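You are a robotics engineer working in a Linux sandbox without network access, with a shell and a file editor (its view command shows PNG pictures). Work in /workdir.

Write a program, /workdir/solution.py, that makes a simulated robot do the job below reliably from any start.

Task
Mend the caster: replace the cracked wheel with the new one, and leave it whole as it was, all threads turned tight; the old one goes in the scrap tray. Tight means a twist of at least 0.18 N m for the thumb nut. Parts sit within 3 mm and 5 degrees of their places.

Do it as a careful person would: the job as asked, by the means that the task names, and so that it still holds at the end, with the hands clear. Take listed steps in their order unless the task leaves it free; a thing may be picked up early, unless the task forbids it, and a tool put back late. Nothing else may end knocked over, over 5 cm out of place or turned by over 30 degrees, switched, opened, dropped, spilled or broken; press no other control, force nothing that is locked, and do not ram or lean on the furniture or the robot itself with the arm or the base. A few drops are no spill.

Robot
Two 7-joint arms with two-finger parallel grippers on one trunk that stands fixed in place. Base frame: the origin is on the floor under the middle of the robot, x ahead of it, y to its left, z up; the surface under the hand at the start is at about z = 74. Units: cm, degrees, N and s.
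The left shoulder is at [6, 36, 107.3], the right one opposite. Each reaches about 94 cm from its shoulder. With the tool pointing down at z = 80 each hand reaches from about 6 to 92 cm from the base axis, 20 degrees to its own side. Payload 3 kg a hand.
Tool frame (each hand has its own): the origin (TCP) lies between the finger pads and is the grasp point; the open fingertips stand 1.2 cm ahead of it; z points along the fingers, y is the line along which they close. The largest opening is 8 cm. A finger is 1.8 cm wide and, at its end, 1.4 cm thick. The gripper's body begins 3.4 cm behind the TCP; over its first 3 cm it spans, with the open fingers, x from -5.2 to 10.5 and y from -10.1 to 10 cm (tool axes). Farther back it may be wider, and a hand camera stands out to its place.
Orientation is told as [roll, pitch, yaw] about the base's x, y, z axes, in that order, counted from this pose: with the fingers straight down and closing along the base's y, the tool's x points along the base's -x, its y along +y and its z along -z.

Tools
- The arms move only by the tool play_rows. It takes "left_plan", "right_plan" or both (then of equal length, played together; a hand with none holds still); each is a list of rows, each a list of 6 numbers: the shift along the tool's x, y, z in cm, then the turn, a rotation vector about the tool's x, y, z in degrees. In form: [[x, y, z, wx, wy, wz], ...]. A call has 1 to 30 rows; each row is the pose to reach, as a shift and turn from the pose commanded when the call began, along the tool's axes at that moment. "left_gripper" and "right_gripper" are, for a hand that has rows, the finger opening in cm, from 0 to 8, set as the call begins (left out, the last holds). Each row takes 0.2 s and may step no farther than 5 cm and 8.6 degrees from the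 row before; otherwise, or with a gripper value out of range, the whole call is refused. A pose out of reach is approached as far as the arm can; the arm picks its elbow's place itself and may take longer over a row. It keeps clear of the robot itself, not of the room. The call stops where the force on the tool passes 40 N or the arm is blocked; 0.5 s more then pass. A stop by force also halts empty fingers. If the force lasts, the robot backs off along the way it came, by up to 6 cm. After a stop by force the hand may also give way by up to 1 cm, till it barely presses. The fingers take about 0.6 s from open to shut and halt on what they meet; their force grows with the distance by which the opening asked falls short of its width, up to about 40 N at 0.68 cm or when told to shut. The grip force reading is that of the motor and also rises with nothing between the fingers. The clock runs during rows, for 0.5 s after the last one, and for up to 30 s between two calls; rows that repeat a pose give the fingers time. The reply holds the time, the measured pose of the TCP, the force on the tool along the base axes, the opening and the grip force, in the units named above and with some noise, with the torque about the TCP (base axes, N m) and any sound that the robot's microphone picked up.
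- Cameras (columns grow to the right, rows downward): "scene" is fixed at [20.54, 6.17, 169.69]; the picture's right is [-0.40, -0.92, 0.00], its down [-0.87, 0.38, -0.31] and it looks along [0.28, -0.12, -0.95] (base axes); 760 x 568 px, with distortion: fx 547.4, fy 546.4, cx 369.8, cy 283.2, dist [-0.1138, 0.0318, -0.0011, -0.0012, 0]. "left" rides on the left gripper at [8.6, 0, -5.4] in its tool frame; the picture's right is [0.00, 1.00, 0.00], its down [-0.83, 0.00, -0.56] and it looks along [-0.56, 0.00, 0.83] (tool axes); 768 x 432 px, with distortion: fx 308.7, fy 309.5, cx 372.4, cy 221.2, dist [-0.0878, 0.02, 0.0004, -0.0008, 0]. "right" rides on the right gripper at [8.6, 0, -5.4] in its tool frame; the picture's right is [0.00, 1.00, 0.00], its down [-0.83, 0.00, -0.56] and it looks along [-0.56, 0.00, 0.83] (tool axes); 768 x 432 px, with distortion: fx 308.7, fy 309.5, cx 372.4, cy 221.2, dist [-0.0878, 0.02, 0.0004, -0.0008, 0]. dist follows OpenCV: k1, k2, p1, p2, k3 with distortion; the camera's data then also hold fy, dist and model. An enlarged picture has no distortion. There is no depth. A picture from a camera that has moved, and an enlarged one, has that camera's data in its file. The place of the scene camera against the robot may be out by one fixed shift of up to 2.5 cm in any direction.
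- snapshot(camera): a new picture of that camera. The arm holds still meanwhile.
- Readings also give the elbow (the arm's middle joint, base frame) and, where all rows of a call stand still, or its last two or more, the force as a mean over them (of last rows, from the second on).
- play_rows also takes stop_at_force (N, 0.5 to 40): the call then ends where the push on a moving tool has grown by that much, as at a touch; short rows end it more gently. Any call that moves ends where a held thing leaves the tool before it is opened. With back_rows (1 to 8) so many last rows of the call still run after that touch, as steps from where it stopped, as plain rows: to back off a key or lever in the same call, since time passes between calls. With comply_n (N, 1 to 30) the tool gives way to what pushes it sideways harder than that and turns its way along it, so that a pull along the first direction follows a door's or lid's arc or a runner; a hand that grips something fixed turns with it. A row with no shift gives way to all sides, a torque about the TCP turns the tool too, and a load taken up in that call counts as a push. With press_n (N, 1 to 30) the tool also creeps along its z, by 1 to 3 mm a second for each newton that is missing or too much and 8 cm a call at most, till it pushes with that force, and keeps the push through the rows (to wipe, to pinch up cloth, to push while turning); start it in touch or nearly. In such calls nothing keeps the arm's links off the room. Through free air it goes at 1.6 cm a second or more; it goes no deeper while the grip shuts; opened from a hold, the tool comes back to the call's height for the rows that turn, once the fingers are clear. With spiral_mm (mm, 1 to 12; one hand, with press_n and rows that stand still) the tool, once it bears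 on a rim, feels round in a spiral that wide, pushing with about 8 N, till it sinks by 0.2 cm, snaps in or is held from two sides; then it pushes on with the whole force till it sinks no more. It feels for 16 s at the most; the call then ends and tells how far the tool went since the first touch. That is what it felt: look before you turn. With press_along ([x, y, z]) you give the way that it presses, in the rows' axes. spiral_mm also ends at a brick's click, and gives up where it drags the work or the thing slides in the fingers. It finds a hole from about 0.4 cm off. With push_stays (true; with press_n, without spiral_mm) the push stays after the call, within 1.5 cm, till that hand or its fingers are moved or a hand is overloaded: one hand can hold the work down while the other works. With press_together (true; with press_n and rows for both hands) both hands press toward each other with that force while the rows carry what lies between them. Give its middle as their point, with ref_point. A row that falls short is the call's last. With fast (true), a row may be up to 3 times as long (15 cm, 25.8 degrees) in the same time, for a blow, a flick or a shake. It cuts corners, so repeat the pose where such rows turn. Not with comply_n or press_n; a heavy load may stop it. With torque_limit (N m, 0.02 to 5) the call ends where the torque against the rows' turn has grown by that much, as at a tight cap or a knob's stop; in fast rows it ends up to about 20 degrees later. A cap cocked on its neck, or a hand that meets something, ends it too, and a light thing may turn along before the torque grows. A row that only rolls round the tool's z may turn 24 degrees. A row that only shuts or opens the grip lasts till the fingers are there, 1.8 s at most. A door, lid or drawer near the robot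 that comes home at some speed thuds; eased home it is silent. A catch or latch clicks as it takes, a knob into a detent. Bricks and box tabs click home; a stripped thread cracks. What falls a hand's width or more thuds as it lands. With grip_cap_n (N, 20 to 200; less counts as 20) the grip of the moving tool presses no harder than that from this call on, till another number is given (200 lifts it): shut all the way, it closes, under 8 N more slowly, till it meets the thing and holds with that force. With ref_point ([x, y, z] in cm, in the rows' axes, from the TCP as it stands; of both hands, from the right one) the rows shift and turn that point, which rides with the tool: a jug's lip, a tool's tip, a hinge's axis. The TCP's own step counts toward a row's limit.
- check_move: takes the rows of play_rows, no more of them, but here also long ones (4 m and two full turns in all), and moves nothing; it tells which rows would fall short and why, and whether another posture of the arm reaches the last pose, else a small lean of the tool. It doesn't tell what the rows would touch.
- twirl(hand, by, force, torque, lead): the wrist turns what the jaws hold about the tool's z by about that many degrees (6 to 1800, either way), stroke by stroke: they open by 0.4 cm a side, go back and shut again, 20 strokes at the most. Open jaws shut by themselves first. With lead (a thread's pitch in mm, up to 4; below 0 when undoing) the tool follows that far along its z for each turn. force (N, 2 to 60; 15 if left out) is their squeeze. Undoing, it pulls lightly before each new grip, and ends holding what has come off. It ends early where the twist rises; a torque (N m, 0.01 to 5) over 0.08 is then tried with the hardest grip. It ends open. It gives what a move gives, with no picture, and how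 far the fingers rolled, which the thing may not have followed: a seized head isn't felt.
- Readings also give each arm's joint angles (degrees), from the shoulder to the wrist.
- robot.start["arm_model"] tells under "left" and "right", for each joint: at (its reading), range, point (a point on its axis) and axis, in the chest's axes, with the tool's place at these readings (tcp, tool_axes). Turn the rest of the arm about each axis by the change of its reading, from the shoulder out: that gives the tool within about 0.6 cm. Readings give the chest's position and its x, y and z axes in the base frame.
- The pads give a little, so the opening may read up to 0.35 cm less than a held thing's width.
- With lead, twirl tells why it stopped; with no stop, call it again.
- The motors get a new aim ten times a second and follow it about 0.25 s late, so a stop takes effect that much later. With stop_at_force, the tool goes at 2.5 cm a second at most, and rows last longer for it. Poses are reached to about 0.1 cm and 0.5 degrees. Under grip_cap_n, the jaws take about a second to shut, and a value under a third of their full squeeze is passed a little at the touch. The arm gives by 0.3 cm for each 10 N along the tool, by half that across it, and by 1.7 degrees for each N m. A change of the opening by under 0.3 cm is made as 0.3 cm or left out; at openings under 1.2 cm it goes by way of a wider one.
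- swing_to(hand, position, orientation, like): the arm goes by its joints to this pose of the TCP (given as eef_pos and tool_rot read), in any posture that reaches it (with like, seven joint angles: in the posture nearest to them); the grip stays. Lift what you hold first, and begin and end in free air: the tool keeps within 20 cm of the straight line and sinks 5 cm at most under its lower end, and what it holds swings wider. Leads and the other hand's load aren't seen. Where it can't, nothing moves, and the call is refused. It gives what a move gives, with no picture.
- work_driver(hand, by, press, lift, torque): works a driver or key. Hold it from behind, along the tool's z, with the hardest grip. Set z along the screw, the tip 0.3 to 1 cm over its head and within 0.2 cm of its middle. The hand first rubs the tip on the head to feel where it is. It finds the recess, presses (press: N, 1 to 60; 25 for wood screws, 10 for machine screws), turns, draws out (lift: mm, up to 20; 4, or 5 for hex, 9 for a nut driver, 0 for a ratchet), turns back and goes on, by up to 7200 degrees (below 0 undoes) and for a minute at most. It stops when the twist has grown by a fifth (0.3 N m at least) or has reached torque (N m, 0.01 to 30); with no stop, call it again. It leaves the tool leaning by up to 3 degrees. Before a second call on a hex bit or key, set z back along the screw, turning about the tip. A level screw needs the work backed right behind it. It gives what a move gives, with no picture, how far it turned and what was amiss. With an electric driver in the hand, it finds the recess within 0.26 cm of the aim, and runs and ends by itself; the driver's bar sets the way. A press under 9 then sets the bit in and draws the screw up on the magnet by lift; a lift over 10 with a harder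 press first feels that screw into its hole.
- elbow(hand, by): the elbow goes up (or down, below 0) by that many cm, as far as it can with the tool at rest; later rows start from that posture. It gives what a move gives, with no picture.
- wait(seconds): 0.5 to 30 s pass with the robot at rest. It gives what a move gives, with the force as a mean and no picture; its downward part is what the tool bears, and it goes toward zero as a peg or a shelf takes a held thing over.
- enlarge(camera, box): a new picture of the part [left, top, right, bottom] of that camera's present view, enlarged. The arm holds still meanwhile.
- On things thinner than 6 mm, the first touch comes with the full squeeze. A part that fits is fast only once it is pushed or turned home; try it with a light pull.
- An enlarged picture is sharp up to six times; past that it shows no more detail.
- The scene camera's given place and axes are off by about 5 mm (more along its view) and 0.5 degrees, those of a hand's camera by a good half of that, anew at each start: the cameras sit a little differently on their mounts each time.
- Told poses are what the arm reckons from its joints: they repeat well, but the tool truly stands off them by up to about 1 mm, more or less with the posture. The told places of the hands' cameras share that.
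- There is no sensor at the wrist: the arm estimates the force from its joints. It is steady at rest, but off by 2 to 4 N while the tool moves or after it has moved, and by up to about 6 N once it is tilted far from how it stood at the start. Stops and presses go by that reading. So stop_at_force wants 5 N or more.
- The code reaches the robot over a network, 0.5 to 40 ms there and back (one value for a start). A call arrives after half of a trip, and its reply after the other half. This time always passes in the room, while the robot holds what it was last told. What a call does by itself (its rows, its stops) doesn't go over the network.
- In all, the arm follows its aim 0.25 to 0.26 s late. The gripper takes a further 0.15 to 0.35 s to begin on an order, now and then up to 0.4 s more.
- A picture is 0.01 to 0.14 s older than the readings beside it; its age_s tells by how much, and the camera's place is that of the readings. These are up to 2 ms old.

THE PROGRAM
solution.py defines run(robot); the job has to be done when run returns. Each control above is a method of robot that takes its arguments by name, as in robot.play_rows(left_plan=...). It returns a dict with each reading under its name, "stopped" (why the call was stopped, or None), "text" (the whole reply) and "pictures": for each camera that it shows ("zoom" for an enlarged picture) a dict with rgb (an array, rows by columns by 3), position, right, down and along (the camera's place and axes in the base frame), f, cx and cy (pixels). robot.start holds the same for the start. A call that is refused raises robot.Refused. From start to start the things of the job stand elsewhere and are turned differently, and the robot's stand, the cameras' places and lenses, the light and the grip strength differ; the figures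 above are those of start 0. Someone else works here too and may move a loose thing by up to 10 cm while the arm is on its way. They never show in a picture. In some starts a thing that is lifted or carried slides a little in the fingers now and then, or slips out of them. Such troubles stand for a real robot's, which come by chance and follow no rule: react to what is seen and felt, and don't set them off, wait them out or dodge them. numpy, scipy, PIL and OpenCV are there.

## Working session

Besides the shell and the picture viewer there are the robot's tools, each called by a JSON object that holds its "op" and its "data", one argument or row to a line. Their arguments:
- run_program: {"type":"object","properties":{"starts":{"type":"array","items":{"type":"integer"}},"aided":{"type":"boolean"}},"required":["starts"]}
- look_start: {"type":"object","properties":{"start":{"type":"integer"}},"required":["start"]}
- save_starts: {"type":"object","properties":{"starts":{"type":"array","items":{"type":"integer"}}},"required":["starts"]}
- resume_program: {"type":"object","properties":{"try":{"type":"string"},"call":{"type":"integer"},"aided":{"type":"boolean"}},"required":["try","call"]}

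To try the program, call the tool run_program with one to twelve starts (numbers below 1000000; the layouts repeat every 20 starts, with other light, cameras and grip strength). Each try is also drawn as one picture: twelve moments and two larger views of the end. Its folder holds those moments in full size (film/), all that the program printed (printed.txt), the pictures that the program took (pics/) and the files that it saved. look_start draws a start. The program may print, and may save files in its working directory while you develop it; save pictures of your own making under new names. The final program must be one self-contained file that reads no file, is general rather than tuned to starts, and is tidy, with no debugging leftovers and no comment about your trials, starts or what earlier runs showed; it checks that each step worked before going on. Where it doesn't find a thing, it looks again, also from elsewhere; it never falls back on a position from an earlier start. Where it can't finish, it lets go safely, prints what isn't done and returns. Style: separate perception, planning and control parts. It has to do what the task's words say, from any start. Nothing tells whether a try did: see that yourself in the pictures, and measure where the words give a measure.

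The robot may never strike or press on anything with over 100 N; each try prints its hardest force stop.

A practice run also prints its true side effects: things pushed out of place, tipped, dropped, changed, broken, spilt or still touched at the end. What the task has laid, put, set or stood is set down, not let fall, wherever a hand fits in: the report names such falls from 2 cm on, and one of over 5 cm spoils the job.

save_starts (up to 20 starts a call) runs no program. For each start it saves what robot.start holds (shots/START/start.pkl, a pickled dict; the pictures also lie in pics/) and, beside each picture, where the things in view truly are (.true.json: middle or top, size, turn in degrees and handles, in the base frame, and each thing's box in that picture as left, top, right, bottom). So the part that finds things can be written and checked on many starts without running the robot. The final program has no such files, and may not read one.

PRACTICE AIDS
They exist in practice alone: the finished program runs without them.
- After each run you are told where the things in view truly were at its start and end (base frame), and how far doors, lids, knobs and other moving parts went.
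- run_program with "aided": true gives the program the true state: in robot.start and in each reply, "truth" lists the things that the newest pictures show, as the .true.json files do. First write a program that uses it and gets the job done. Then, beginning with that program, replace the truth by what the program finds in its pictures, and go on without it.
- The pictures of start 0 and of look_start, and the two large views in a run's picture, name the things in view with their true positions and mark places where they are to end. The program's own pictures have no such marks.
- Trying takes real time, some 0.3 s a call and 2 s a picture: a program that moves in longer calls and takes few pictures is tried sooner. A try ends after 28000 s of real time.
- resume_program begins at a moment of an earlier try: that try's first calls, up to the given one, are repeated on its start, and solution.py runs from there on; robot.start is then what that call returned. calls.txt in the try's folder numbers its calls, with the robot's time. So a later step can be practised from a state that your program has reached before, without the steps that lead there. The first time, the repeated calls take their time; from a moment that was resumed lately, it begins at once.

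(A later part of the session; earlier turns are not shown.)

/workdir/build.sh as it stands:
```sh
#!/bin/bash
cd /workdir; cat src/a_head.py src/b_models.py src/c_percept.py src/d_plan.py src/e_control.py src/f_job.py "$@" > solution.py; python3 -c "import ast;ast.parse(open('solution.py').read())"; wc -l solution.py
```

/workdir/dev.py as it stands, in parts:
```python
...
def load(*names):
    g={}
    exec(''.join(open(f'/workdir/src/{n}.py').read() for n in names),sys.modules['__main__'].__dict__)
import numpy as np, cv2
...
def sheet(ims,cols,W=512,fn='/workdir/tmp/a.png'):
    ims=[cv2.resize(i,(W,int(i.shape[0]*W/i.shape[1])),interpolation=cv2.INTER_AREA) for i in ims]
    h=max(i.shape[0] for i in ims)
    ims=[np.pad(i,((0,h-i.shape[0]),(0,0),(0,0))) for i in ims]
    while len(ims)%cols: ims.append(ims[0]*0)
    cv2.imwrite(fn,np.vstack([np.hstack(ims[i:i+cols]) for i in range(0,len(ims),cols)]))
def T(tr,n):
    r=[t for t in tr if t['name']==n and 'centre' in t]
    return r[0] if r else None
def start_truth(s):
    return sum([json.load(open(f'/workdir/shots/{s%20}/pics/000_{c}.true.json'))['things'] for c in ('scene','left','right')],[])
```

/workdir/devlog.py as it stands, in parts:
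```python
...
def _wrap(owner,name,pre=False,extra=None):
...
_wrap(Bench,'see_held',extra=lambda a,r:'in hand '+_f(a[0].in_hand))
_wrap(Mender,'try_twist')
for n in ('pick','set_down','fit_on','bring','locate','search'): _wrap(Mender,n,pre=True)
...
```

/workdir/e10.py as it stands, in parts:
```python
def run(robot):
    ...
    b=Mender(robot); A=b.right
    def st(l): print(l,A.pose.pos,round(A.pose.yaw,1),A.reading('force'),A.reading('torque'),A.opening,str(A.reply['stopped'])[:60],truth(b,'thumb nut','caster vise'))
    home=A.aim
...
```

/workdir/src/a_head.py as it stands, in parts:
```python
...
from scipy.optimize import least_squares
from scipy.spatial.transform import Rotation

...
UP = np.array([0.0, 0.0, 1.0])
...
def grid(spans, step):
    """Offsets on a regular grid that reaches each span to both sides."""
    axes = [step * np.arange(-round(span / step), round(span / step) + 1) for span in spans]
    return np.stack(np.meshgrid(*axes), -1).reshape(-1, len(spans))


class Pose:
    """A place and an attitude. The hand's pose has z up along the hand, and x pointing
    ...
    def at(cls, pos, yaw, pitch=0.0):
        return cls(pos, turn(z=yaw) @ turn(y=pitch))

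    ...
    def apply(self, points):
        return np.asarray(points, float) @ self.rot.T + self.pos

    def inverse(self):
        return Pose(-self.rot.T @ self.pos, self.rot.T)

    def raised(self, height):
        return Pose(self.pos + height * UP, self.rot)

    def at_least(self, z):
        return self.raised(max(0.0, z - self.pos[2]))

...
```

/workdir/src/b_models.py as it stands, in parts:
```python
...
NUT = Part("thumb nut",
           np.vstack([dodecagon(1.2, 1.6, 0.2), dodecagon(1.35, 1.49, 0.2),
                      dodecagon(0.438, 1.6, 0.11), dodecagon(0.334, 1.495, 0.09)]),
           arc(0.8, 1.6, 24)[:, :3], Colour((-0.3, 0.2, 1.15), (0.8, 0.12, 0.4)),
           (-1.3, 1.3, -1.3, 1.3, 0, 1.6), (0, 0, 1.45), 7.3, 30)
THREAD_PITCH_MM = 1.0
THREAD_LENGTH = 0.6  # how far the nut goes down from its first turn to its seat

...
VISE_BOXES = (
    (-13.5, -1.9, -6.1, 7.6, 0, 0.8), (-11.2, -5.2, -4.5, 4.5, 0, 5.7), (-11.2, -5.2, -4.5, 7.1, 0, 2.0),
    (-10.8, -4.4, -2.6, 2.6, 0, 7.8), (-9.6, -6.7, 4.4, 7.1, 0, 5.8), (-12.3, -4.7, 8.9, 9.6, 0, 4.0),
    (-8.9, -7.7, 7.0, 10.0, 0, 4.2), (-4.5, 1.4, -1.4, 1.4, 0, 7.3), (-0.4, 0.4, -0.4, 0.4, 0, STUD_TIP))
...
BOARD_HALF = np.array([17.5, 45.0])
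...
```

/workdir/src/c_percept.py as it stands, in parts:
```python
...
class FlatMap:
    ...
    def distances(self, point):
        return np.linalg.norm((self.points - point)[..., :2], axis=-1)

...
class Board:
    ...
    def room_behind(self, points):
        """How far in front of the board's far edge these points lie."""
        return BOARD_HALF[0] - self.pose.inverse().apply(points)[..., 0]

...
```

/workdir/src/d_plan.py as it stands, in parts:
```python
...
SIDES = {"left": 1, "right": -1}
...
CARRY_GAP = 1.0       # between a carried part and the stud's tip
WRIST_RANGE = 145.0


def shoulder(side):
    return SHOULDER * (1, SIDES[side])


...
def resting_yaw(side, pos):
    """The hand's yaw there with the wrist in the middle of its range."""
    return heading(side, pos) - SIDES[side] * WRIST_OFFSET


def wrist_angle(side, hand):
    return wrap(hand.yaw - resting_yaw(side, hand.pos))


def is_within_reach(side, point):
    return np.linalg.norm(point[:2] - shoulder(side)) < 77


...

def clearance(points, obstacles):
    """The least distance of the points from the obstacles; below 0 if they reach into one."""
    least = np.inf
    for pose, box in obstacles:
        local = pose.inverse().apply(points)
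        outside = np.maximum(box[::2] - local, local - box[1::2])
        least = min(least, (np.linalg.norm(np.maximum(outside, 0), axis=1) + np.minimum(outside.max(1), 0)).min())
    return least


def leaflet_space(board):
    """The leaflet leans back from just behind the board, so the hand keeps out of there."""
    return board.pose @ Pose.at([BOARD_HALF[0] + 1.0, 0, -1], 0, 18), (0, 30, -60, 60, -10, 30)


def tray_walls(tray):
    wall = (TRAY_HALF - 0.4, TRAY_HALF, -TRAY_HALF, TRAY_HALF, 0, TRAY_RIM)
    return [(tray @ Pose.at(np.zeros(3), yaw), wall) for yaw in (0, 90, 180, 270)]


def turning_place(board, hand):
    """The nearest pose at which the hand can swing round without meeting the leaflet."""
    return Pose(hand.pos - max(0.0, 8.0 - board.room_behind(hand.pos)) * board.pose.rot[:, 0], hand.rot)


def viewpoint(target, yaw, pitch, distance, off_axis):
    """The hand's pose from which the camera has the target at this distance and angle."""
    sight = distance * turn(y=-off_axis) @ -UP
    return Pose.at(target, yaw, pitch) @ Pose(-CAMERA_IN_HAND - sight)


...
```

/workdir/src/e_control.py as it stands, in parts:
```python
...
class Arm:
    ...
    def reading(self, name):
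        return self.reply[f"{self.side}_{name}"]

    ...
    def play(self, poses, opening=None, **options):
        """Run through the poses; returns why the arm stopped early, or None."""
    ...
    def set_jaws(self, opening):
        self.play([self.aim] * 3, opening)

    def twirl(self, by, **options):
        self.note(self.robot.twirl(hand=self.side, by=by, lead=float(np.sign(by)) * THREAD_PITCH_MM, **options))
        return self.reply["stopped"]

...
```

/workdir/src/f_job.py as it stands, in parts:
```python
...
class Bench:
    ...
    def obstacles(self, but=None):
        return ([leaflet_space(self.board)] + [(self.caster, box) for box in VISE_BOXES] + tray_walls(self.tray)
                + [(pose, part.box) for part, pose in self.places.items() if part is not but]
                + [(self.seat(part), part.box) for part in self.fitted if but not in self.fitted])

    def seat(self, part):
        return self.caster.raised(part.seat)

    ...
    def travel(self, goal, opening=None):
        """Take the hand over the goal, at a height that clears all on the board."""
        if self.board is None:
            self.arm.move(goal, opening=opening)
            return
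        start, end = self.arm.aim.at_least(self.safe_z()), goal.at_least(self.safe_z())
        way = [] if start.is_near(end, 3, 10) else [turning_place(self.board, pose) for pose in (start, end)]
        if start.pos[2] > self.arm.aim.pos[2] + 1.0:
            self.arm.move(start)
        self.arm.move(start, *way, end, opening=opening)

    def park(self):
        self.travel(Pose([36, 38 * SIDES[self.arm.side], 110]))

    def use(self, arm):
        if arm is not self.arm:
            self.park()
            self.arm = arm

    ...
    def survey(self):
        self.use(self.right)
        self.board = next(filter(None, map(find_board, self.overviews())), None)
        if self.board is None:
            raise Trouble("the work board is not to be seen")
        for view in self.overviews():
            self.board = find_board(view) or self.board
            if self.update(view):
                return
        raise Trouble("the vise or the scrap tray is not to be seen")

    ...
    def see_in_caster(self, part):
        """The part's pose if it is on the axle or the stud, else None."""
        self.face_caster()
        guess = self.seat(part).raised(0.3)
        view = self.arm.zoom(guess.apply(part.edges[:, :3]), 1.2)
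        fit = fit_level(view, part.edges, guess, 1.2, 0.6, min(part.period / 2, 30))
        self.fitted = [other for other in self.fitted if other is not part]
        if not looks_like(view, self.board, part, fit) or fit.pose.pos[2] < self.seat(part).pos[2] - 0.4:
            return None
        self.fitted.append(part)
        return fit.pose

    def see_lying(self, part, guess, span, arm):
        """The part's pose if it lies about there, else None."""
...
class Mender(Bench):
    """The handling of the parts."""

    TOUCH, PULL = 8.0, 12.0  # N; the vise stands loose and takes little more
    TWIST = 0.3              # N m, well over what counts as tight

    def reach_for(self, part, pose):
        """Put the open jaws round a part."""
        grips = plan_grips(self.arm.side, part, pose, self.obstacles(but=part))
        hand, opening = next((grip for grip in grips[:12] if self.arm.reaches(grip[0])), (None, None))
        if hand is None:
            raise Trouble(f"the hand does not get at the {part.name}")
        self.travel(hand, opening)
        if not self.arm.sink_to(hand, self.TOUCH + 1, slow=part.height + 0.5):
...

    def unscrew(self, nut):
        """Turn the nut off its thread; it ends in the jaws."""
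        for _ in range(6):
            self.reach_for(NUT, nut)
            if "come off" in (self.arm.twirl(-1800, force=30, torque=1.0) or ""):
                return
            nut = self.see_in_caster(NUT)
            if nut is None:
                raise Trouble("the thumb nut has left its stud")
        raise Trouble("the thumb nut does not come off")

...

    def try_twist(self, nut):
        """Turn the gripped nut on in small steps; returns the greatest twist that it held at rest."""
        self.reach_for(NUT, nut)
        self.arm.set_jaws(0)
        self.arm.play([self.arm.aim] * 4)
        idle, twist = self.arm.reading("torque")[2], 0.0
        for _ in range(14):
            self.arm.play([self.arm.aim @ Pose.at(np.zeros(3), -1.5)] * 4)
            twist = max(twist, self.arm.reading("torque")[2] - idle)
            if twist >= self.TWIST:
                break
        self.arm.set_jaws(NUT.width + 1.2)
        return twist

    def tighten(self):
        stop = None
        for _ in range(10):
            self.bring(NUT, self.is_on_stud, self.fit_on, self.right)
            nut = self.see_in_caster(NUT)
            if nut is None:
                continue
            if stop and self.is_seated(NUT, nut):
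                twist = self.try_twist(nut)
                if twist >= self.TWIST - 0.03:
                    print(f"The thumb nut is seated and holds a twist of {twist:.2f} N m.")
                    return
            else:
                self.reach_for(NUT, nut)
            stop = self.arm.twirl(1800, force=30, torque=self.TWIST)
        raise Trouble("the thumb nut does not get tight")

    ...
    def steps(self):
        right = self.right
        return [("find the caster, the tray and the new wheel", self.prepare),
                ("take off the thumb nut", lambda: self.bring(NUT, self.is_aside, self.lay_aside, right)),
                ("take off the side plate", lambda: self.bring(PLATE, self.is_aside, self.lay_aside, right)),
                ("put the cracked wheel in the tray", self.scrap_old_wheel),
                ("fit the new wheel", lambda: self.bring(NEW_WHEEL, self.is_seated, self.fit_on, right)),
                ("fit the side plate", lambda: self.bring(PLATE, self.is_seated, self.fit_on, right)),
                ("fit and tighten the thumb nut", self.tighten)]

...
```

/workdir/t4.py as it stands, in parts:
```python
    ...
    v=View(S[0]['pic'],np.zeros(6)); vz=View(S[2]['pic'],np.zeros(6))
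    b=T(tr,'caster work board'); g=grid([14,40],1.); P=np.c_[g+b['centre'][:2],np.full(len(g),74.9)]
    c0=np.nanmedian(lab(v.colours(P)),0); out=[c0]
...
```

```bash
cd /workdir && cp -r src src_v1 && python3 - <<'EOF'
import re
def sub(fn,a,b):
    s=open(fn).read(); assert s.count(a)==1,(fn,a,s.count(a)); open(fn,'w').write(s.replace(a,b))
H,M,P,D,C,J=[f'src/{n}.py' for n in 'a_head b_models c_percept d_plan e_control f_job'.split()]
sub(H,'from scipy.spatial.transform','from scipy.sparse.csgraph import dijkstra\nfrom scipy.spatial.transform')
sub(M,'THREAD_LENGTH = 0.6  #','THREAD_LENGTH = 0.6  #')
sub(D,'''WRIST_RANGE = 145.0
''','''WRIST_RANGE = 145.0
PARKED = {"left": Pose([30, 56, 112]), "right": Pose([36, -38, 110])}  # out of the other arm's way
''')
sub(D,'''def is_within_reach(side, point):
    return np.linalg.norm(point[:2] - shoulder(side)) < 77
''','''def is_within_reach(side, points):
    return np.linalg.norm(points[..., :2] - shoulder(side), axis=-1) < 77
''')
sub(D,'''def clearance(points, obstacles):
    """The least distance of the points from the obstacles; below 0 if they reach into one."""
    least = np.inf
    for pose, box in obstacles:
        local = pose.inverse().apply(points)
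        outside = np.maximum(box[::2] - local, local - box[1::2])
        least = min(least, (np.linalg.norm(np.maximum(outside, 0), axis=1) + np.minimum(outside.max(1), 0)).min())
    return least
''','''def distances(points, obstacles):
    """Each point's distance from the nearest obstacle; below 0 inside one."""
    least = np.inf
    for pose, box in obstacles:
        local = pose.inverse().apply(points)
        outside = np.maximum(box[::2] - local, local - box[1::2])
        least = np.minimum(least, np.linalg.norm(np.maximum(outside, 0), axis=-1) + np.minimum(outside.max(-1), 0))
    return least


def clearance(points, obstacles):
    return distances(points, obstacles).min()
''')
sub(D,'''def viewpoint(target''','''def plan_carry(side, start, end, board, obstacles):
    """The corners of a short way that takes a load over the bare board rather than over things."""
    spots = board.pose.apply(grid([*(BOARD_HALF - 5), 0], 3))
    spots = spots[(board.room_behind(spots) > 8) & is_within_reach(side, spots)]
    nodes = np.vstack([start.pos, end.pos, spots]) * (1, 1, 0) + board.z * UP
    legs = nodes - nodes[:, None]
    room = distances(nodes[:, None, None] + legs[:, :, None] * np.linspace(0.03, 0.97, 16)[:, None], obstacles)
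    costs = np.linalg.norm(legs, axis=-1) * np.interp(room, (1.5, 4.0), (8, 1)).mean(-1) + 2
    following = dijkstra(costs, indices=1, return_predecessors=True)[1]
    way = [0]
    while way[-1] != 1:
        way.append(following[way[-1]])
    wrists = np.linspace(wrist_angle(side, start), wrist_angle(side, end), len(way))
    return [Pose.at(nodes[node], resting_yaw(side, nodes[node]) + wrist).at_least(max(start.pos[2], end.pos[2]))
            for node, wrist in zip(way[1:-1], wrists[1:-1])]


def viewpoint(target''')
sub(J,'''        if start.pos[2] > self.arm.aim.pos[2] + 1.0:
''','''        if way and self.held:
            way[1:1] = plan_carry(self.arm.side, *way, self.board, self.obstacles())
        if start.pos[2] > self.arm.aim.pos[2] + 1.0:
''')
sub(J,'self.travel(Pose([36, 38 * SIDES[self.arm.side], 110]))','self.travel(PARKED[self.arm.side])')
sub(J,'''        self.use(self.right)
        self.travel(self.caster @ Pose.at([-6, 0, 0], 180))
''','''        """Bring the right camera over the axle; a load stays beside the vise."""
        self.use(self.right)
        hands = [self.caster @ Pose.at(np.zeros(3), yaw) @ Pose([6, 0, 0])
                 for yaw in ((75, -75) if self.held else (180,))]
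        self.travel(min(hands, key=lambda hand: abs(wrist_angle("right", hand))))
''')
sub(J,'''        self.fitted.append(part)
        return fit.pose
''','''        self.fitted.append(part)
        self.caster = Pose([*fit.pose.pos[:2], self.caster.pos[2]], self.caster.rot)
        return fit.pose
''')
sub(J,'''    TWIST = 0.3              # N m, well over what counts as tight
''','''    TWIST, TIGHT = 0.3, 0.22  # N m, applied and least accepted; both lie over what counts as tight
''')
sub(J,'''        for _ in range(6):
            self.reach_for(NUT, nut)
            if "come off" in (self.arm.twirl(-1800, force=30, torque=1.0) or ""):
                return
''','''        for _ in range(9):
            self.reach_for(NUT, nut)
            thread_left = self.seat(NUT).pos[2] + THREAD_LENGTH - nut.pos[2]
            if thread_left < 0.05 and self.pull_off():
                return
            turns = np.clip(10 * thread_left / THREAD_PITCH_MM + 0.6, 0.4, 5.0)
            if "come off" in (self.arm.twirl(-360 * float(turns), force=30, torque=1.0) or ""):
                return
''')
sub(J,'''    def unscrew(self, nut):''','''    def pull_off(self):
        """Grip the nut and pull lightly; returns whether it came up."""
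        self.arm.set_jaws(0)
        start = self.arm.aim
        self.arm.play([start.raised(min(0.05 * row, 0.45)) for row in range(1, 15)])
        if self.arm.pose.pos[2] > start.pos[2] + 0.3:
            return True
        self.arm.play([start] * 3)
        return False

    def unscrew(self, nut):''')
s=open(J).read()
a=s.index('    def try_twist'); b=s.index('    def tighten')
s=s[:a]+'''    def turn_on(self, steps):
        """Turn the hand clockwise in small steps; returns the torque read at rest after each."""
        torques = []
        for _ in range(steps):
            self.arm.play([self.arm.aim @ Pose.at(np.zeros(3), -1.5)] * 4)
            torques.append(self.arm.reading("torque")[2])
        return torques

    def try_twist(self, nut):
        """Twist the nut until the jaws slip; returns the twist that it held, over that of empty jaws."""
        self.reach_for(NUT, nut)
        self.arm.set_jaws(0)
        held = np.convolve(self.turn_on(10), np.ones(3) / 3, "valid").max()
        self.arm.set_jaws(NUT.width + 1.2)
        return held - np.mean(self.turn_on(4))

'''+s[b:]
s=s.replace('if twist >= self.TWIST - 0.03:','if twist >= self.TIGHT:')
open(J,'w').write(s)
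sub('devlog.py',"_wrap(Mender,'try_twist')","_wrap(Mender,'try_twist'); _wrap(Mender,'turn_on',extra=lambda a,r:str(np.array(r))); _wrap(Mender,'pull_off'); _wrap(globals(),'plan_carry')")
EOF
cat > /tmp/c.py <<'EOF'
import sys; sys.path.insert(0,'/workdir')
from dev import *
load('a_head','b_models','c_percept','d_plan')
ims=[]
for s in (0,2,3,6,7,9,12,13,16,18,19,15):
    th=start_truth(s); B=T(th,'caster work board'); N=T(th,'thumb nut'); tr=T(th,'scrap tray'); W=T(th,'new wheel')
    board=Board(Pose.at([*B['centre'][:2],74.9],B['yaw']+90),None); caster=Pose.at([*N['centre'][:2],74.9],N['yaw']); tray=Pose.at([*tr['centre'][:2],74.9],tr['yaw'])
    ob=[leaflet_space(board)]+[(caster,b) for b in VISE_BOXES]+tray_walls(tray)
    im=np.full((300,500,3),255,np.uint8)
    f=lambda p:(int(250-(p[1]-board.pose.pos[1])*5),int(150-(p[0]-board.pose.pos[0])*5))
    for po,b in ob[1:]+[(board.pose,(-17.5,17.5,-45,45,0,0))]:
        cv2.polylines(im,[np.array([f(po.apply([x,y,0])) for x,y in ((b[0],b[2]),(b[1],b[2]),(b[1],b[3]),(b[0],b[3]))])],True,(0,0,0))
    hands=[caster @ Pose.at(np.zeros(3), yaw) @ Pose([6, 0, 0]) for yaw in (75,-75)]; fc=min(hands, key=lambda hand: abs(wrist_angle("right", hand)))
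    for a,b,c in ((Pose.at(caster.pos,caster.yaw+180),Pose.at(tray.pos,resting_yaw('right',tray.pos)),(0,0,255)),(Pose.at(W['centre'],40),fc,(255,0,0)),(fc,Pose.at(caster.pos,caster.yaw+180),(0,160,0))):
        t=time.time(); way=[turning_place(board,p.at_least(86)) for p in (a,b)]; way[1:1]=plan_carry('right',*way,board,ob); dt=time.time()-t
        cv2.polylines(im,[np.array([f(p.pos) for p in [a]+way+[b]])],False,c,2)
    cv2.putText(im,f'{s} {dt:.2f}s',(4,18),0,0.6,(0,0,0),1); ims.append(im)
sheet(ims,3,400)
EOF
python3 /tmp/c.py
```

```text
(no output)
```

View /workdir/tmp/a.png

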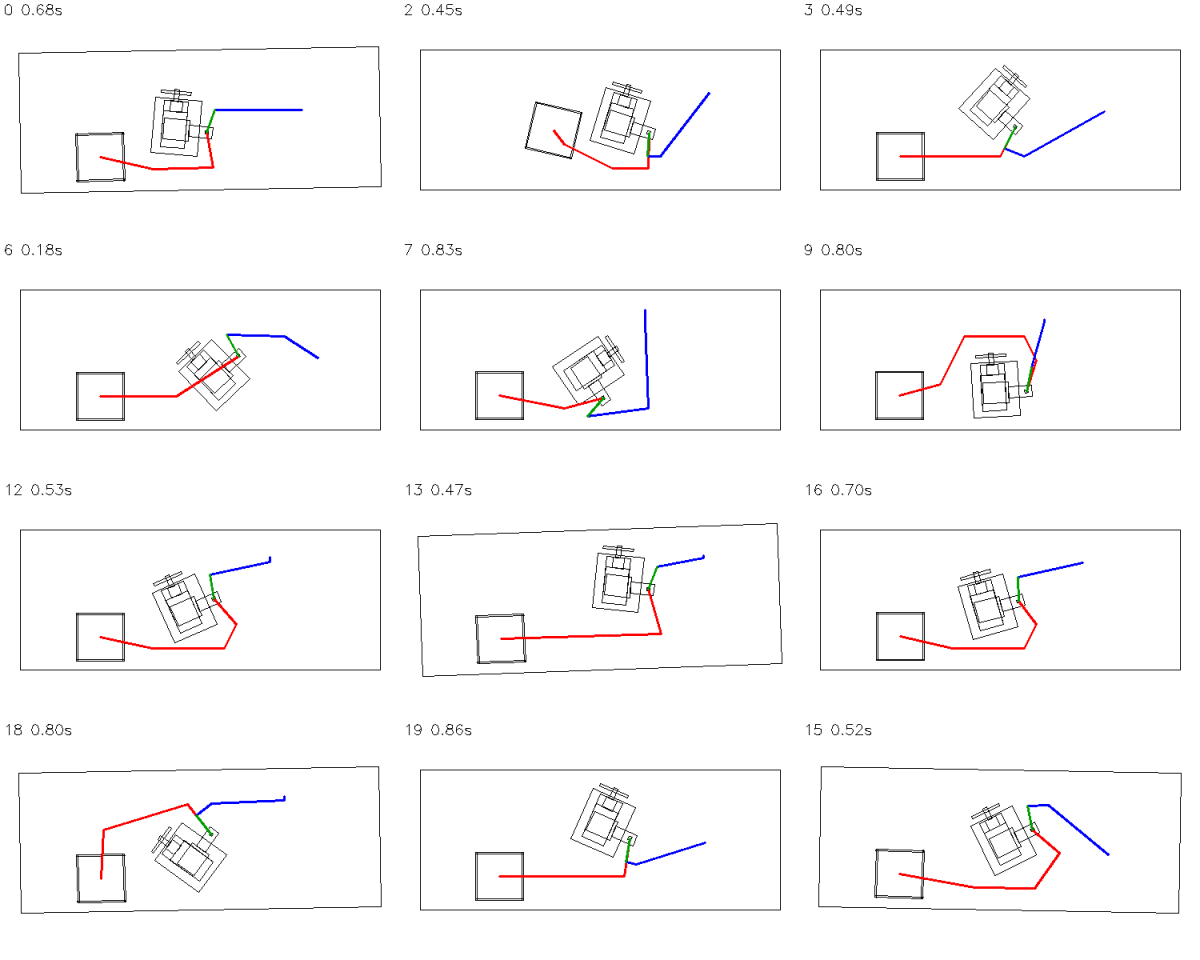

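```bash
cd /workdir && ./build.sh devlog.py
```

```text
1321 solution.py
```

{"op": "run_program", "data": {
  "starts": [43,45,44,49,54,52,55,56,57,58,59,47]
}}

```text
start 43: the program ran to its end; ended at 884 s after 277 calls; force stops 0; side effects: none; picture: runs/021_start43/film.png
truly, at the start (base frame, cm): caster vise middle [53.9, 6.5, 79.0], turned -132.0 degrees; new wheel middle [52.3, -19.0, 75.8], turned 70.0 degrees; side plate middle [49.4, 4.4, 81.8], turned -132.0 degrees; thumb nut middle [48.4, 3.3, 83.0], turned -132.0 degrees; cracked wheel middle [48.4, 3.3, 80.2], turned -132.0 degrees; scrap tray top [41.0, 32.1, 75.3], turned -90.0 degrees; scrap tray middle [41.0, 32.1, 76.0], turned -90.0 degrees; caster work board middle [50.1, 7.1, 74.4], turned -90.0 degrees; caster leaflet middle [82.4, 5.9, 87.3], turned -93.0 degrees
truly, at the end (base frame, cm): caster vise middle [53.7, 6.4, 79.0], turned -133.0 degrees; new wheel middle [48.2, 3.2, 80.2], turned 46.0 degrees; side plate middle [49.2, 4.3, 81.8], turned -133.0 degrees; thumb nut middle [48.2, 3.3, 83.0], turned 33.0 degrees; cracked wheel middle [40.8, 31.8, 76.2], turned -98.0 degrees; scrap tray top [40.9, 32.1, 75.3], turned -90.0 degrees; scrap tray middle [40.9, 32.1, 76.0], turned -90.0 degrees
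Done: find the caster, the tray and the new wheel.
Done: take off the thumb nut.
Done: take off the side plate.
Done: put the cracked wheel in the tray.
Trouble: the new wheel did not come up with the hand.
Done: fit the new wheel.
Done: fit the side plate.
The thumb nut is seated and holds a twist of 0.33 N m.
Done: fit and tighten the thumb nut.
The hand could not be drawn back: the right arm stopped: stopped in row 20 (right hand): the arm was blocked; the commanded pose is now the measured one.

start 45: the program ran to its end; ended at 939 s after 308 calls; force stops 0; side effects: none; picture: runs/021_start45/film.png
truly, at the start (base frame, cm): caster vise middle [52.5, 0.5, 79.0], turned -113.0 degrees; new wheel middle [53.7, -20.4, 75.8], turned 76.0 degrees; side plate middle [48.9, -2.9, 81.8], turned -113.0 degrees; thumb nut middle [48.3, -4.3, 83.0], turned -113.0 degrees; cracked wheel middle [48.3, -4.2, 80.2], turned -113.0 degrees; scrap tray top [36.3, 29.2, 75.3], turned -90.0 degrees; scrap tray middle [36.3, 29.2, 76.0], turned -90.0 degrees; caster leaflet middle [78.4, 11.6, 87.3], turned -84.0 degrees; caster work board middle [45.3, 4.3, 74.4], turned -90.0 degrees
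truly, at the end (base frame, cm): caster vise middle [52.4, 0.4, 79.0], turned -114.0 degrees; new wheel middle [48.2, -4.3, 80.2], turned 77.0 degrees; side plate middle [48.8, -3.0, 81.8], turned -113.0 degrees; thumb nut middle [48.2, -4.3, 83.0], turned 55.0 degrees; cracked wheel middle [36.3, 29.1, 76.2], turned -85.0 degrees; scrap tray top [36.3, 29.2, 75.3], turned -90.0 degrees
Done: find the caster, the tray and the new wheel.
Done: take off the thumb nut.
Done: take off the side plate.
Done: put the cracked wheel in the tray.
Done: fit the new wheel.
Done: fit the side plate.
The thumb nut is seated and holds a twist of 0.25 N m.
Done: fit and tighten the thumb nut.

start 44: the program ran to its end; ended at 1536 s after 441 calls; force stops 0; side effects: none; picture: runs/021_start44/film.png
truly, at the start (base frame, cm): caster vise middle [58.7, -12.5, 79.0], turned -100.0 degrees; new wheel middle [72.5, -13.2, 75.8], turned -9.0 degrees; side plate middle [56.1, -16.6, 81.8], turned -100.0 degrees; thumb nut middle [55.8, -18.1, 83.0], turned -100.0 degrees; cracked wheel middle [55.8, -18.1, 80.2], turned -100.0 degrees; scrap tray top [50.6, 12.8, 75.3], turned -90.0 degrees; scrap tray middle [50.6, 12.8, 76.0], turned -90.0 degrees; caster work board middle [59.8, -12.1, 74.4], turned -90.0 degrees
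truly, at the end (base frame, cm): caster vise middle [58.4, -13.1, 79.0], turned -103.0 degrees; new wheel middle [55.2, -18.5, 80.2], turned 44.0 degrees; side plate middle [55.5, -17.1, 81.8], turned -103.0 degrees; thumb nut middle [55.2, -18.6, 83.0], turned -129.0 degrees; cracked wheel middle [50.7, 12.5, 76.2], turned -73.0 degrees; scrap tray top [50.6, 12.8, 75.3], turned -90.0 degrees
Done: find the caster, the tray and the new wheel.
Done: take off the thumb nut.
Done: take off the side plate.
Done: put the cracked wheel in the tray.
Done: fit the new wheel.
Done: fit the side plate.
Trouble: the thumb nut did not come up with the hand.
Trouble: the jaws missed the thumb nut.
Stopped: the thumb nut does not get tight. Not done: fit and tighten the thumb nut.

start 49: the program ran to its end; ended at 782 s after 244 calls; force stops 0; side effects: none; picture: runs/021_start49/film.png
truly, at the start (base frame, cm): caster vise middle [49.2, -12.2, 79.0], turned -87.0 degrees; new wheel middle [65.4, -22.7, 75.8], turned -17.0 degrees; side plate middle [47.5, -16.8, 81.8], turned -87.0 degrees; thumb nut middle [47.6, -18.3, 83.0], turned -87.0 degrees; cracked wheel middle [47.6, -18.3, 80.2], turned -87.0 degrees; scrap tray top [46.6, 13.4, 75.3], turned -90.0 degrees; scrap tray middle [46.6, 13.4, 76.0], turned -90.0 degrees; caster work board middle [55.4, -11.7, 74.4], turned -90.0 degrees; caster leaflet middle [87.6, -13.4, 87.3], turned -87.0 degrees
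truly, at the end (base frame, cm): caster vise middle [49.0, -12.4, 79.0], turned -88.0 degrees; new wheel middle [47.2, -18.5, 80.2], turned 40.0 degrees; side plate middle [47.2, -17.0, 81.8], turned -89.0 degrees; thumb nut middle [47.3, -18.5, 83.0], turned 137.0 degrees; cracked wheel middle [46.8, 13.1, 76.2], turned -60.0 degrees; scrap tray top [46.6, 13.4, 75.3], turned -90.0 degrees
Done: find the caster, the tray and the new wheel.
Done: take off the thumb nut.
Done: take off the side plate.
Done: put the cracked wheel in the tray.
Done: fit the new wheel.
Done: fit the side plate.
The thumb nut is seated and holds a twist of 0.26 N m.
Done: fit and tighten the thumb nut.

start 54: the program ran to its end; ended at 800 s after 273 calls; force stops 0; side effects: none; picture: runs/021_start54/film.png
truly, at the start (base frame, cm): caster vise middle [71.5, 0.6, 79.0], turned -104.0 degrees; new wheel middle [65.0, -27.7, 75.8], turned 178.0 degrees; side plate middle [68.6, -3.4, 81.8], turned -104.0 degrees; thumb nut middle [68.2, -4.8, 83.0], turned -104.0 degrees; cracked wheel middle [68.2, -4.8, 80.2], turned -104.0 degrees; scrap tray top [56.2, 25.8, 75.3], turned -89.0 degrees; scrap tray middle [56.2, 25.8, 76.0], turned -89.0 degrees; caster work board middle [65.6, 0.9, 74.4], turned -89.0 degrees
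truly, at the end (base frame, cm): caster vise middle [71.5, 0.5, 79.0], turned -104.0 degrees; new wheel middle [68.2, -4.9, 80.2], turned -162.0 degrees; side plate middle [68.6, -3.4, 81.8], turned -104.0 degrees; thumb nut middle [68.2, -4.9, 83.0], turned 178.0 degrees; cracked wheel middle [56.1, 25.9, 76.2], turned -163.0 degrees; scrap tray top [56.2, 25.8, 75.3], turned -89.0 degrees
Done: find the caster, the tray and the new wheel.
Done: take off the thumb nut.
Done: take off the side plate.
Done: put the cracked wheel in the tray.
Done: fit the new wheel.
Done: fit the side plate.
The thumb nut is seated and holds a twist of 0.40 N m.
Done: fit and tighten the thumb nut.

start 52: the program ran to its end; ended at 765 s after 255 calls; force stops 0; side effects: none; picture: runs/021_start52/film.png
truly, at the start (base frame, cm): caster vise middle [55.6, 5.8, 79.0], turned -66.0 degrees; new wheel middle [66.8, -14.5, 75.8], turned -10.0 degrees; side plate middle [55.7, 0.9, 81.8], turned -66.0 degrees; thumb nut middle [56.3, -0.5, 83.0], turned -66.0 degrees; cracked wheel middle [56.3, -0.5, 80.2], turned -66.0 degrees; scrap tray top [46.8, 27.9, 75.3], turned -90.0 degrees; scrap tray middle [46.8, 27.9, 76.0], turned -90.0 degrees; caster work board middle [56.0, 3.0, 74.4], turned -90.0 degrees; caster leaflet middle [87.5, 15.7, 87.3], turned -93.0 degrees
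truly, at the end (base frame, cm): caster vise middle [55.6, 5.7, 79.0], turned -67.0 degrees; new wheel middle [56.3, -0.6, 80.2], turned 68.0 degrees; side plate middle [55.6, 0.7, 81.8], turned -67.0 degrees; thumb nut middle [56.2, -0.6, 83.0], turned -145.0 degrees; cracked wheel middle [46.9, 27.7, 76.2], turned -53.0 degrees; scrap tray top [46.8, 27.9, 75.3], turned -90.0 degrees
Done: find the caster, the tray and the new wheel.
Done: take off the thumb nut.
Done: take off the side plate.
Done: put the cracked wheel in the tray.
Done: fit the new wheel.
Trouble: the jaws missed the side plate.
Done: fit the side plate.
The thumb nut is seated and holds a twist of 0.41 N m.
Done: fit and tighten the thumb nut.

start 55: the program ran to its end; ended at 752 s after 248 calls; force stops 0; side effects: none; picture: runs/021_start55/film.png
truly, at the start (base frame, cm): caster vise middle [66.8, -5.9, 79.0], turned -64.0 degrees; new wheel middle [61.6, -31.1, 75.8], turned -61.0 degrees; side plate middle [67.1, -10.8, 81.8], turned -64.0 degrees; thumb nut middle [67.8, -12.2, 83.0], turned -64.0 degrees; cracked wheel middle [67.8, -12.1, 80.2], turned -64.0 degrees; scrap tray top [56.7, 21.0, 75.3], turned -91.0 degrees; scrap tray middle [56.7, 21.0, 76.0], turned -91.0 degrees; caster work board middle [65.2, -4.1, 74.4], turned -91.0 degrees
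truly, at the end (base frame, cm): caster vise middle [66.7, -6.1, 79.0], turned -65.0 degrees; new wheel middle [67.5, -12.4, 80.2], turned -2.0 degrees; side plate middle [66.9, -11.1, 81.8], turned -66.0 degrees; thumb nut middle [67.5, -12.4, 83.0], turned -173.0 degrees; cracked wheel middle [56.6, 20.6, 76.2], turned -55.0 degrees; scrap tray top [56.7, 21.0, 75.3], turned -91.0 degrees
Done: find the caster, the tray and the new wheel.
Done: take off the thumb nut.
Done: take off the side plate.
Done: put the cracked wheel in the tray.
Done: fit the new wheel.
Done: fit the side plate.
Trouble: the thumb nut did not come up with the hand.
The thumb nut is seated and holds a twist of 0.35 N m.
Done: fit and tighten the thumb nut.

start 56: the program ran to its end; ended at 910 s after 282 calls; force stops 0; side effects: none; picture: runs/021_start56/film.png
truly, at the start (base frame, cm): caster vise middle [45.3, 4.6, 79.0], turned -74.0 degrees; new wheel middle [54.6, -17.8, 75.8], turned 41.0 degrees; side plate middle [44.7, -0.3, 81.8], turned -74.0 degrees; thumb nut middle [45.2, -1.7, 83.0], turned -74.0 degrees; cracked wheel middle [45.1, -1.7, 80.2], turned -74.0 degrees; scrap tray top [36.2, 27.7, 75.3], turned -90.0 degrees; scrap tray middle [36.2, 27.7, 76.0], turned -90.0 degrees; caster leaflet middle [76.9, 0.2, 87.3], turned -93.0 degrees; caster work board middle [45.4, 2.8, 74.4], turned -90.0 degrees
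truly, at the end (base frame, cm): caster vise middle [45.3, 4.5, 79.0], turned -75.0 degrees; new wheel middle [45.0, -1.9, 80.2], turned 102.0 degrees; side plate middle [44.7, -0.5, 81.8], turned -75.0 degrees; thumb nut middle [45.0, -1.9, 83.0], turned -154.0 degrees; cracked wheel middle [36.4, 27.6, 76.2], turned -62.0 degrees; scrap tray top [36.2, 27.7, 75.3], turned -90.0 degrees
Done: find the caster, the tray and the new wheel.
Trouble: the right arm stopped: stopped in row 3 (right hand): the held thing left the tool; the commanded pose is now the measured one.
Done: take off the thumb nut.
Done: take off the side plate.
Done: put the cracked wheel in the tray.
Done: fit the new wheel.
Done: fit the side plate.
The thumb nut is seated and holds a twist of 0.42 N m.
Done: fit and tighten the thumb nut.

start 57: the program ran to its end; ended at 847 s after 251 calls; force stops 0; side effects: none; picture: runs/021_start57/film.png
truly, at the start (base frame, cm): caster vise middle [44.6, 4.7, 79.0], turned -90.0 degrees; new wheel middle [49.5, -14.4, 75.8], turned 108.0 degrees; side plate middle [42.7, 0.2, 81.8], turned -90.0 degrees; thumb nut middle [42.7, -1.3, 83.0], turned -90.0 degrees; cracked wheel middle [42.7, -1.3, 80.2], turned -90.0 degrees; scrap tray top [36.2, 23.4, 75.3], turned -91.0 degrees; caster leaflet middle [78.2, 11.3, 87.3], turned -101.0 degrees; scrap tray middle [36.2, 23.4, 76.0], turned -91.0 degrees; caster work board middle [44.9, -1.7, 74.4], turned -91.0 degrees
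truly, at the end (base frame, cm): caster vise middle [44.5, 4.5, 79.0], turned -91.0 degrees; new wheel middle [42.5, -1.4, 80.2], turned 122.0 degrees; side plate middle [42.6, 0.1, 81.8], turned -91.0 degrees; thumb nut middle [42.5, -1.5, 83.0], turned -136.0 degrees; cracked wheel middle [36.1, 23.3, 76.2], turned -68.0 degrees; scrap tray top [36.2, 23.4, 75.3], turned -91.0 degrees
Done: find the caster, the tray and the new wheel.
Done: take off the thumb nut.
Done: take off the side plate.
Done: put the cracked wheel in the tray.
Done: fit the new wheel.
Done: fit the side plate.
The thumb nut is seated and holds a twist of 0.27 N m.
Done: fit and tighten the thumb nut.

start 58: the program ran to its end; ended at 740 s after 229 calls; force stops 0; side effects: none; picture: runs/021_start58/film.png
truly, at the start (base frame, cm): caster vise middle [52.9, -6.8, 79.0], turned -36.0 degrees; new wheel middle [66.2, -30.2, 75.8], turned 137.0 degrees; side plate middle [55.4, -11.0, 81.8], turned -36.0 degrees; thumb nut middle [56.6, -11.9, 83.0], turned -36.0 degrees; cracked wheel middle [56.6, -11.9, 80.2], turned -36.0 degrees; scrap tray top [45.6, 15.6, 75.3], turned -89.0 degrees; scrap tray middle [45.6, 15.6, 76.0], turned -89.0 degrees; caster work board middle [55.2, -9.1, 74.4], turned -89.0 degrees; caster leaflet middle [90.2, -0.8, 87.3], turned -86.0 degrees
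truly, at the end (base frame, cm): caster vise middle [52.9, -7.0, 79.0], turned -37.0 degrees; new wheel middle [56.5, -12.1, 80.2], turned -115.0 degrees; side plate middle [55.4, -11.3, 81.8], turned -37.0 degrees; thumb nut middle [56.6, -12.1, 83.0], turned 7.0 degrees; cracked wheel middle [45.9, 15.5, 76.2], turned -58.0 degrees; scrap tray top [45.6, 15.6, 75.3], turned -89.0 degrees
Done: find the caster, the tray and the new wheel.
Done: take off the thumb nut.
Done: take off the side plate.
Done: put the cracked wheel in the tray.
Done: fit the new wheel.
Done: fit the side plate.
The thumb nut is seated and holds a twist of 0.29 N m.
Done: fit and tighten the thumb nut.

start 59: the program ran to its end; ended at 788 s after 240 calls; force stops 0; side effects: none; picture: runs/021_start59/film.png
truly, at the start (base frame, cm): caster vise middle [50.6, -8.9, 79.0], turned -114.0 degrees; new wheel middle [45.4, -32.4, 75.8], turned -17.0 degrees; side plate middle [47.0, -12.3, 81.8], turned -114.0 degrees; thumb nut middle [46.4, -13.6, 83.0], turned -114.0 degrees; cracked wheel middle [46.4, -13.6, 80.2], turned -114.0 degrees; scrap tray top [37.0, 19.0, 75.3], turned -90.0 degrees; caster leaflet middle [76.8, 5.3, 87.3], turned -92.0 degrees; scrap tray middle [37.0, 19.0, 76.0], turned -90.0 degrees; caster work board middle [46.0, -6.1, 74.4], turned -90.0 degrees
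truly, at the end (base frame, cm): caster vise middle [50.5, -9.0, 79.0], turned -115.0 degrees; new wheel middle [46.2, -13.7, 80.2], turned -7.0 degrees; side plate middle [46.9, -12.4, 81.8], turned -115.0 degrees; thumb nut middle [46.2, -13.7, 83.0], turned -163.0 degrees; cracked wheel middle [37.1, 18.8, 76.2], turned -79.0 degrees; scrap tray top [37.0, 19.0, 75.3], turned -90.0 degrees; caster work board middle [46.0, -6.1, 74.4], turned -90.0 degrees; caster leaflet middle [76.8, 5.3, 87.3], turned -92.0 degrees
Done: find the caster, the tray and the new wheel.
Done: take off the thumb nut.
Done: take off the side plate.
Done: put the cracked wheel in the tray.
Done: fit the new wheel.
Done: fit the side plate.
The thumb nut is seated and holds a twist of 0.34 N m.
Done: fit and tighten the thumb nut.
The hand could not be drawn back: the right arm stopped: stopped in row 8 (right hand): the arm was blocked (forearm on something outside); the commanded pose is now the measured one.

start 47: the program ran to its end; ended at 822 s after 250 calls; force stops 0; side effects: none; picture: runs/021_start47/film.png
truly, at the start (base frame, cm): caster vise middle [41.0, -4.2, 79.0], turned -146.0 degrees; new wheel middle [57.1, -16.5, 75.8], turned 64.0 degrees; side plate middle [36.2, -5.2, 81.8], turned -146.0 degrees; thumb nut middle [35.0, -6.0, 83.0], turned -146.0 degrees; cracked wheel middle [35.0, -6.0, 80.2], turned -146.0 degrees; scrap tray top [35.6, 19.9, 75.3], turned -90.0 degrees; scrap tray middle [35.6, 19.9, 76.0], turned -90.0 degrees; caster work board middle [44.5, -5.2, 74.4], turned -90.0 degrees; caster leaflet middle [80.3, 4.7, 87.3], turned -94.0 degrees
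truly, at the end (base frame, cm): caster vise middle [40.9, -4.3, 79.0], turned -146.0 degrees; new wheel middle [34.9, -6.1, 80.2], turned 82.0 degrees; side plate middle [36.2, -5.3, 81.8], turned -146.0 degrees; thumb nut middle [34.9, -6.1, 83.0], turned -43.0 degrees; cracked wheel middle [35.7, 19.7, 76.2], turned -99.0 degrees; scrap tray top [35.6, 19.9, 75.3], turned -90.0 degrees
Done: find the caster, the tray and the new wheel.
Done: take off the thumb nut.
Done: take off the side plate.
Done: put the cracked wheel in the tray.
Done: fit the new wheel.
Done: fit the side plate.
The thumb nut is seated and holds a twist of 0.42 N m.
Done: fit and tighten the thumb nut.
```

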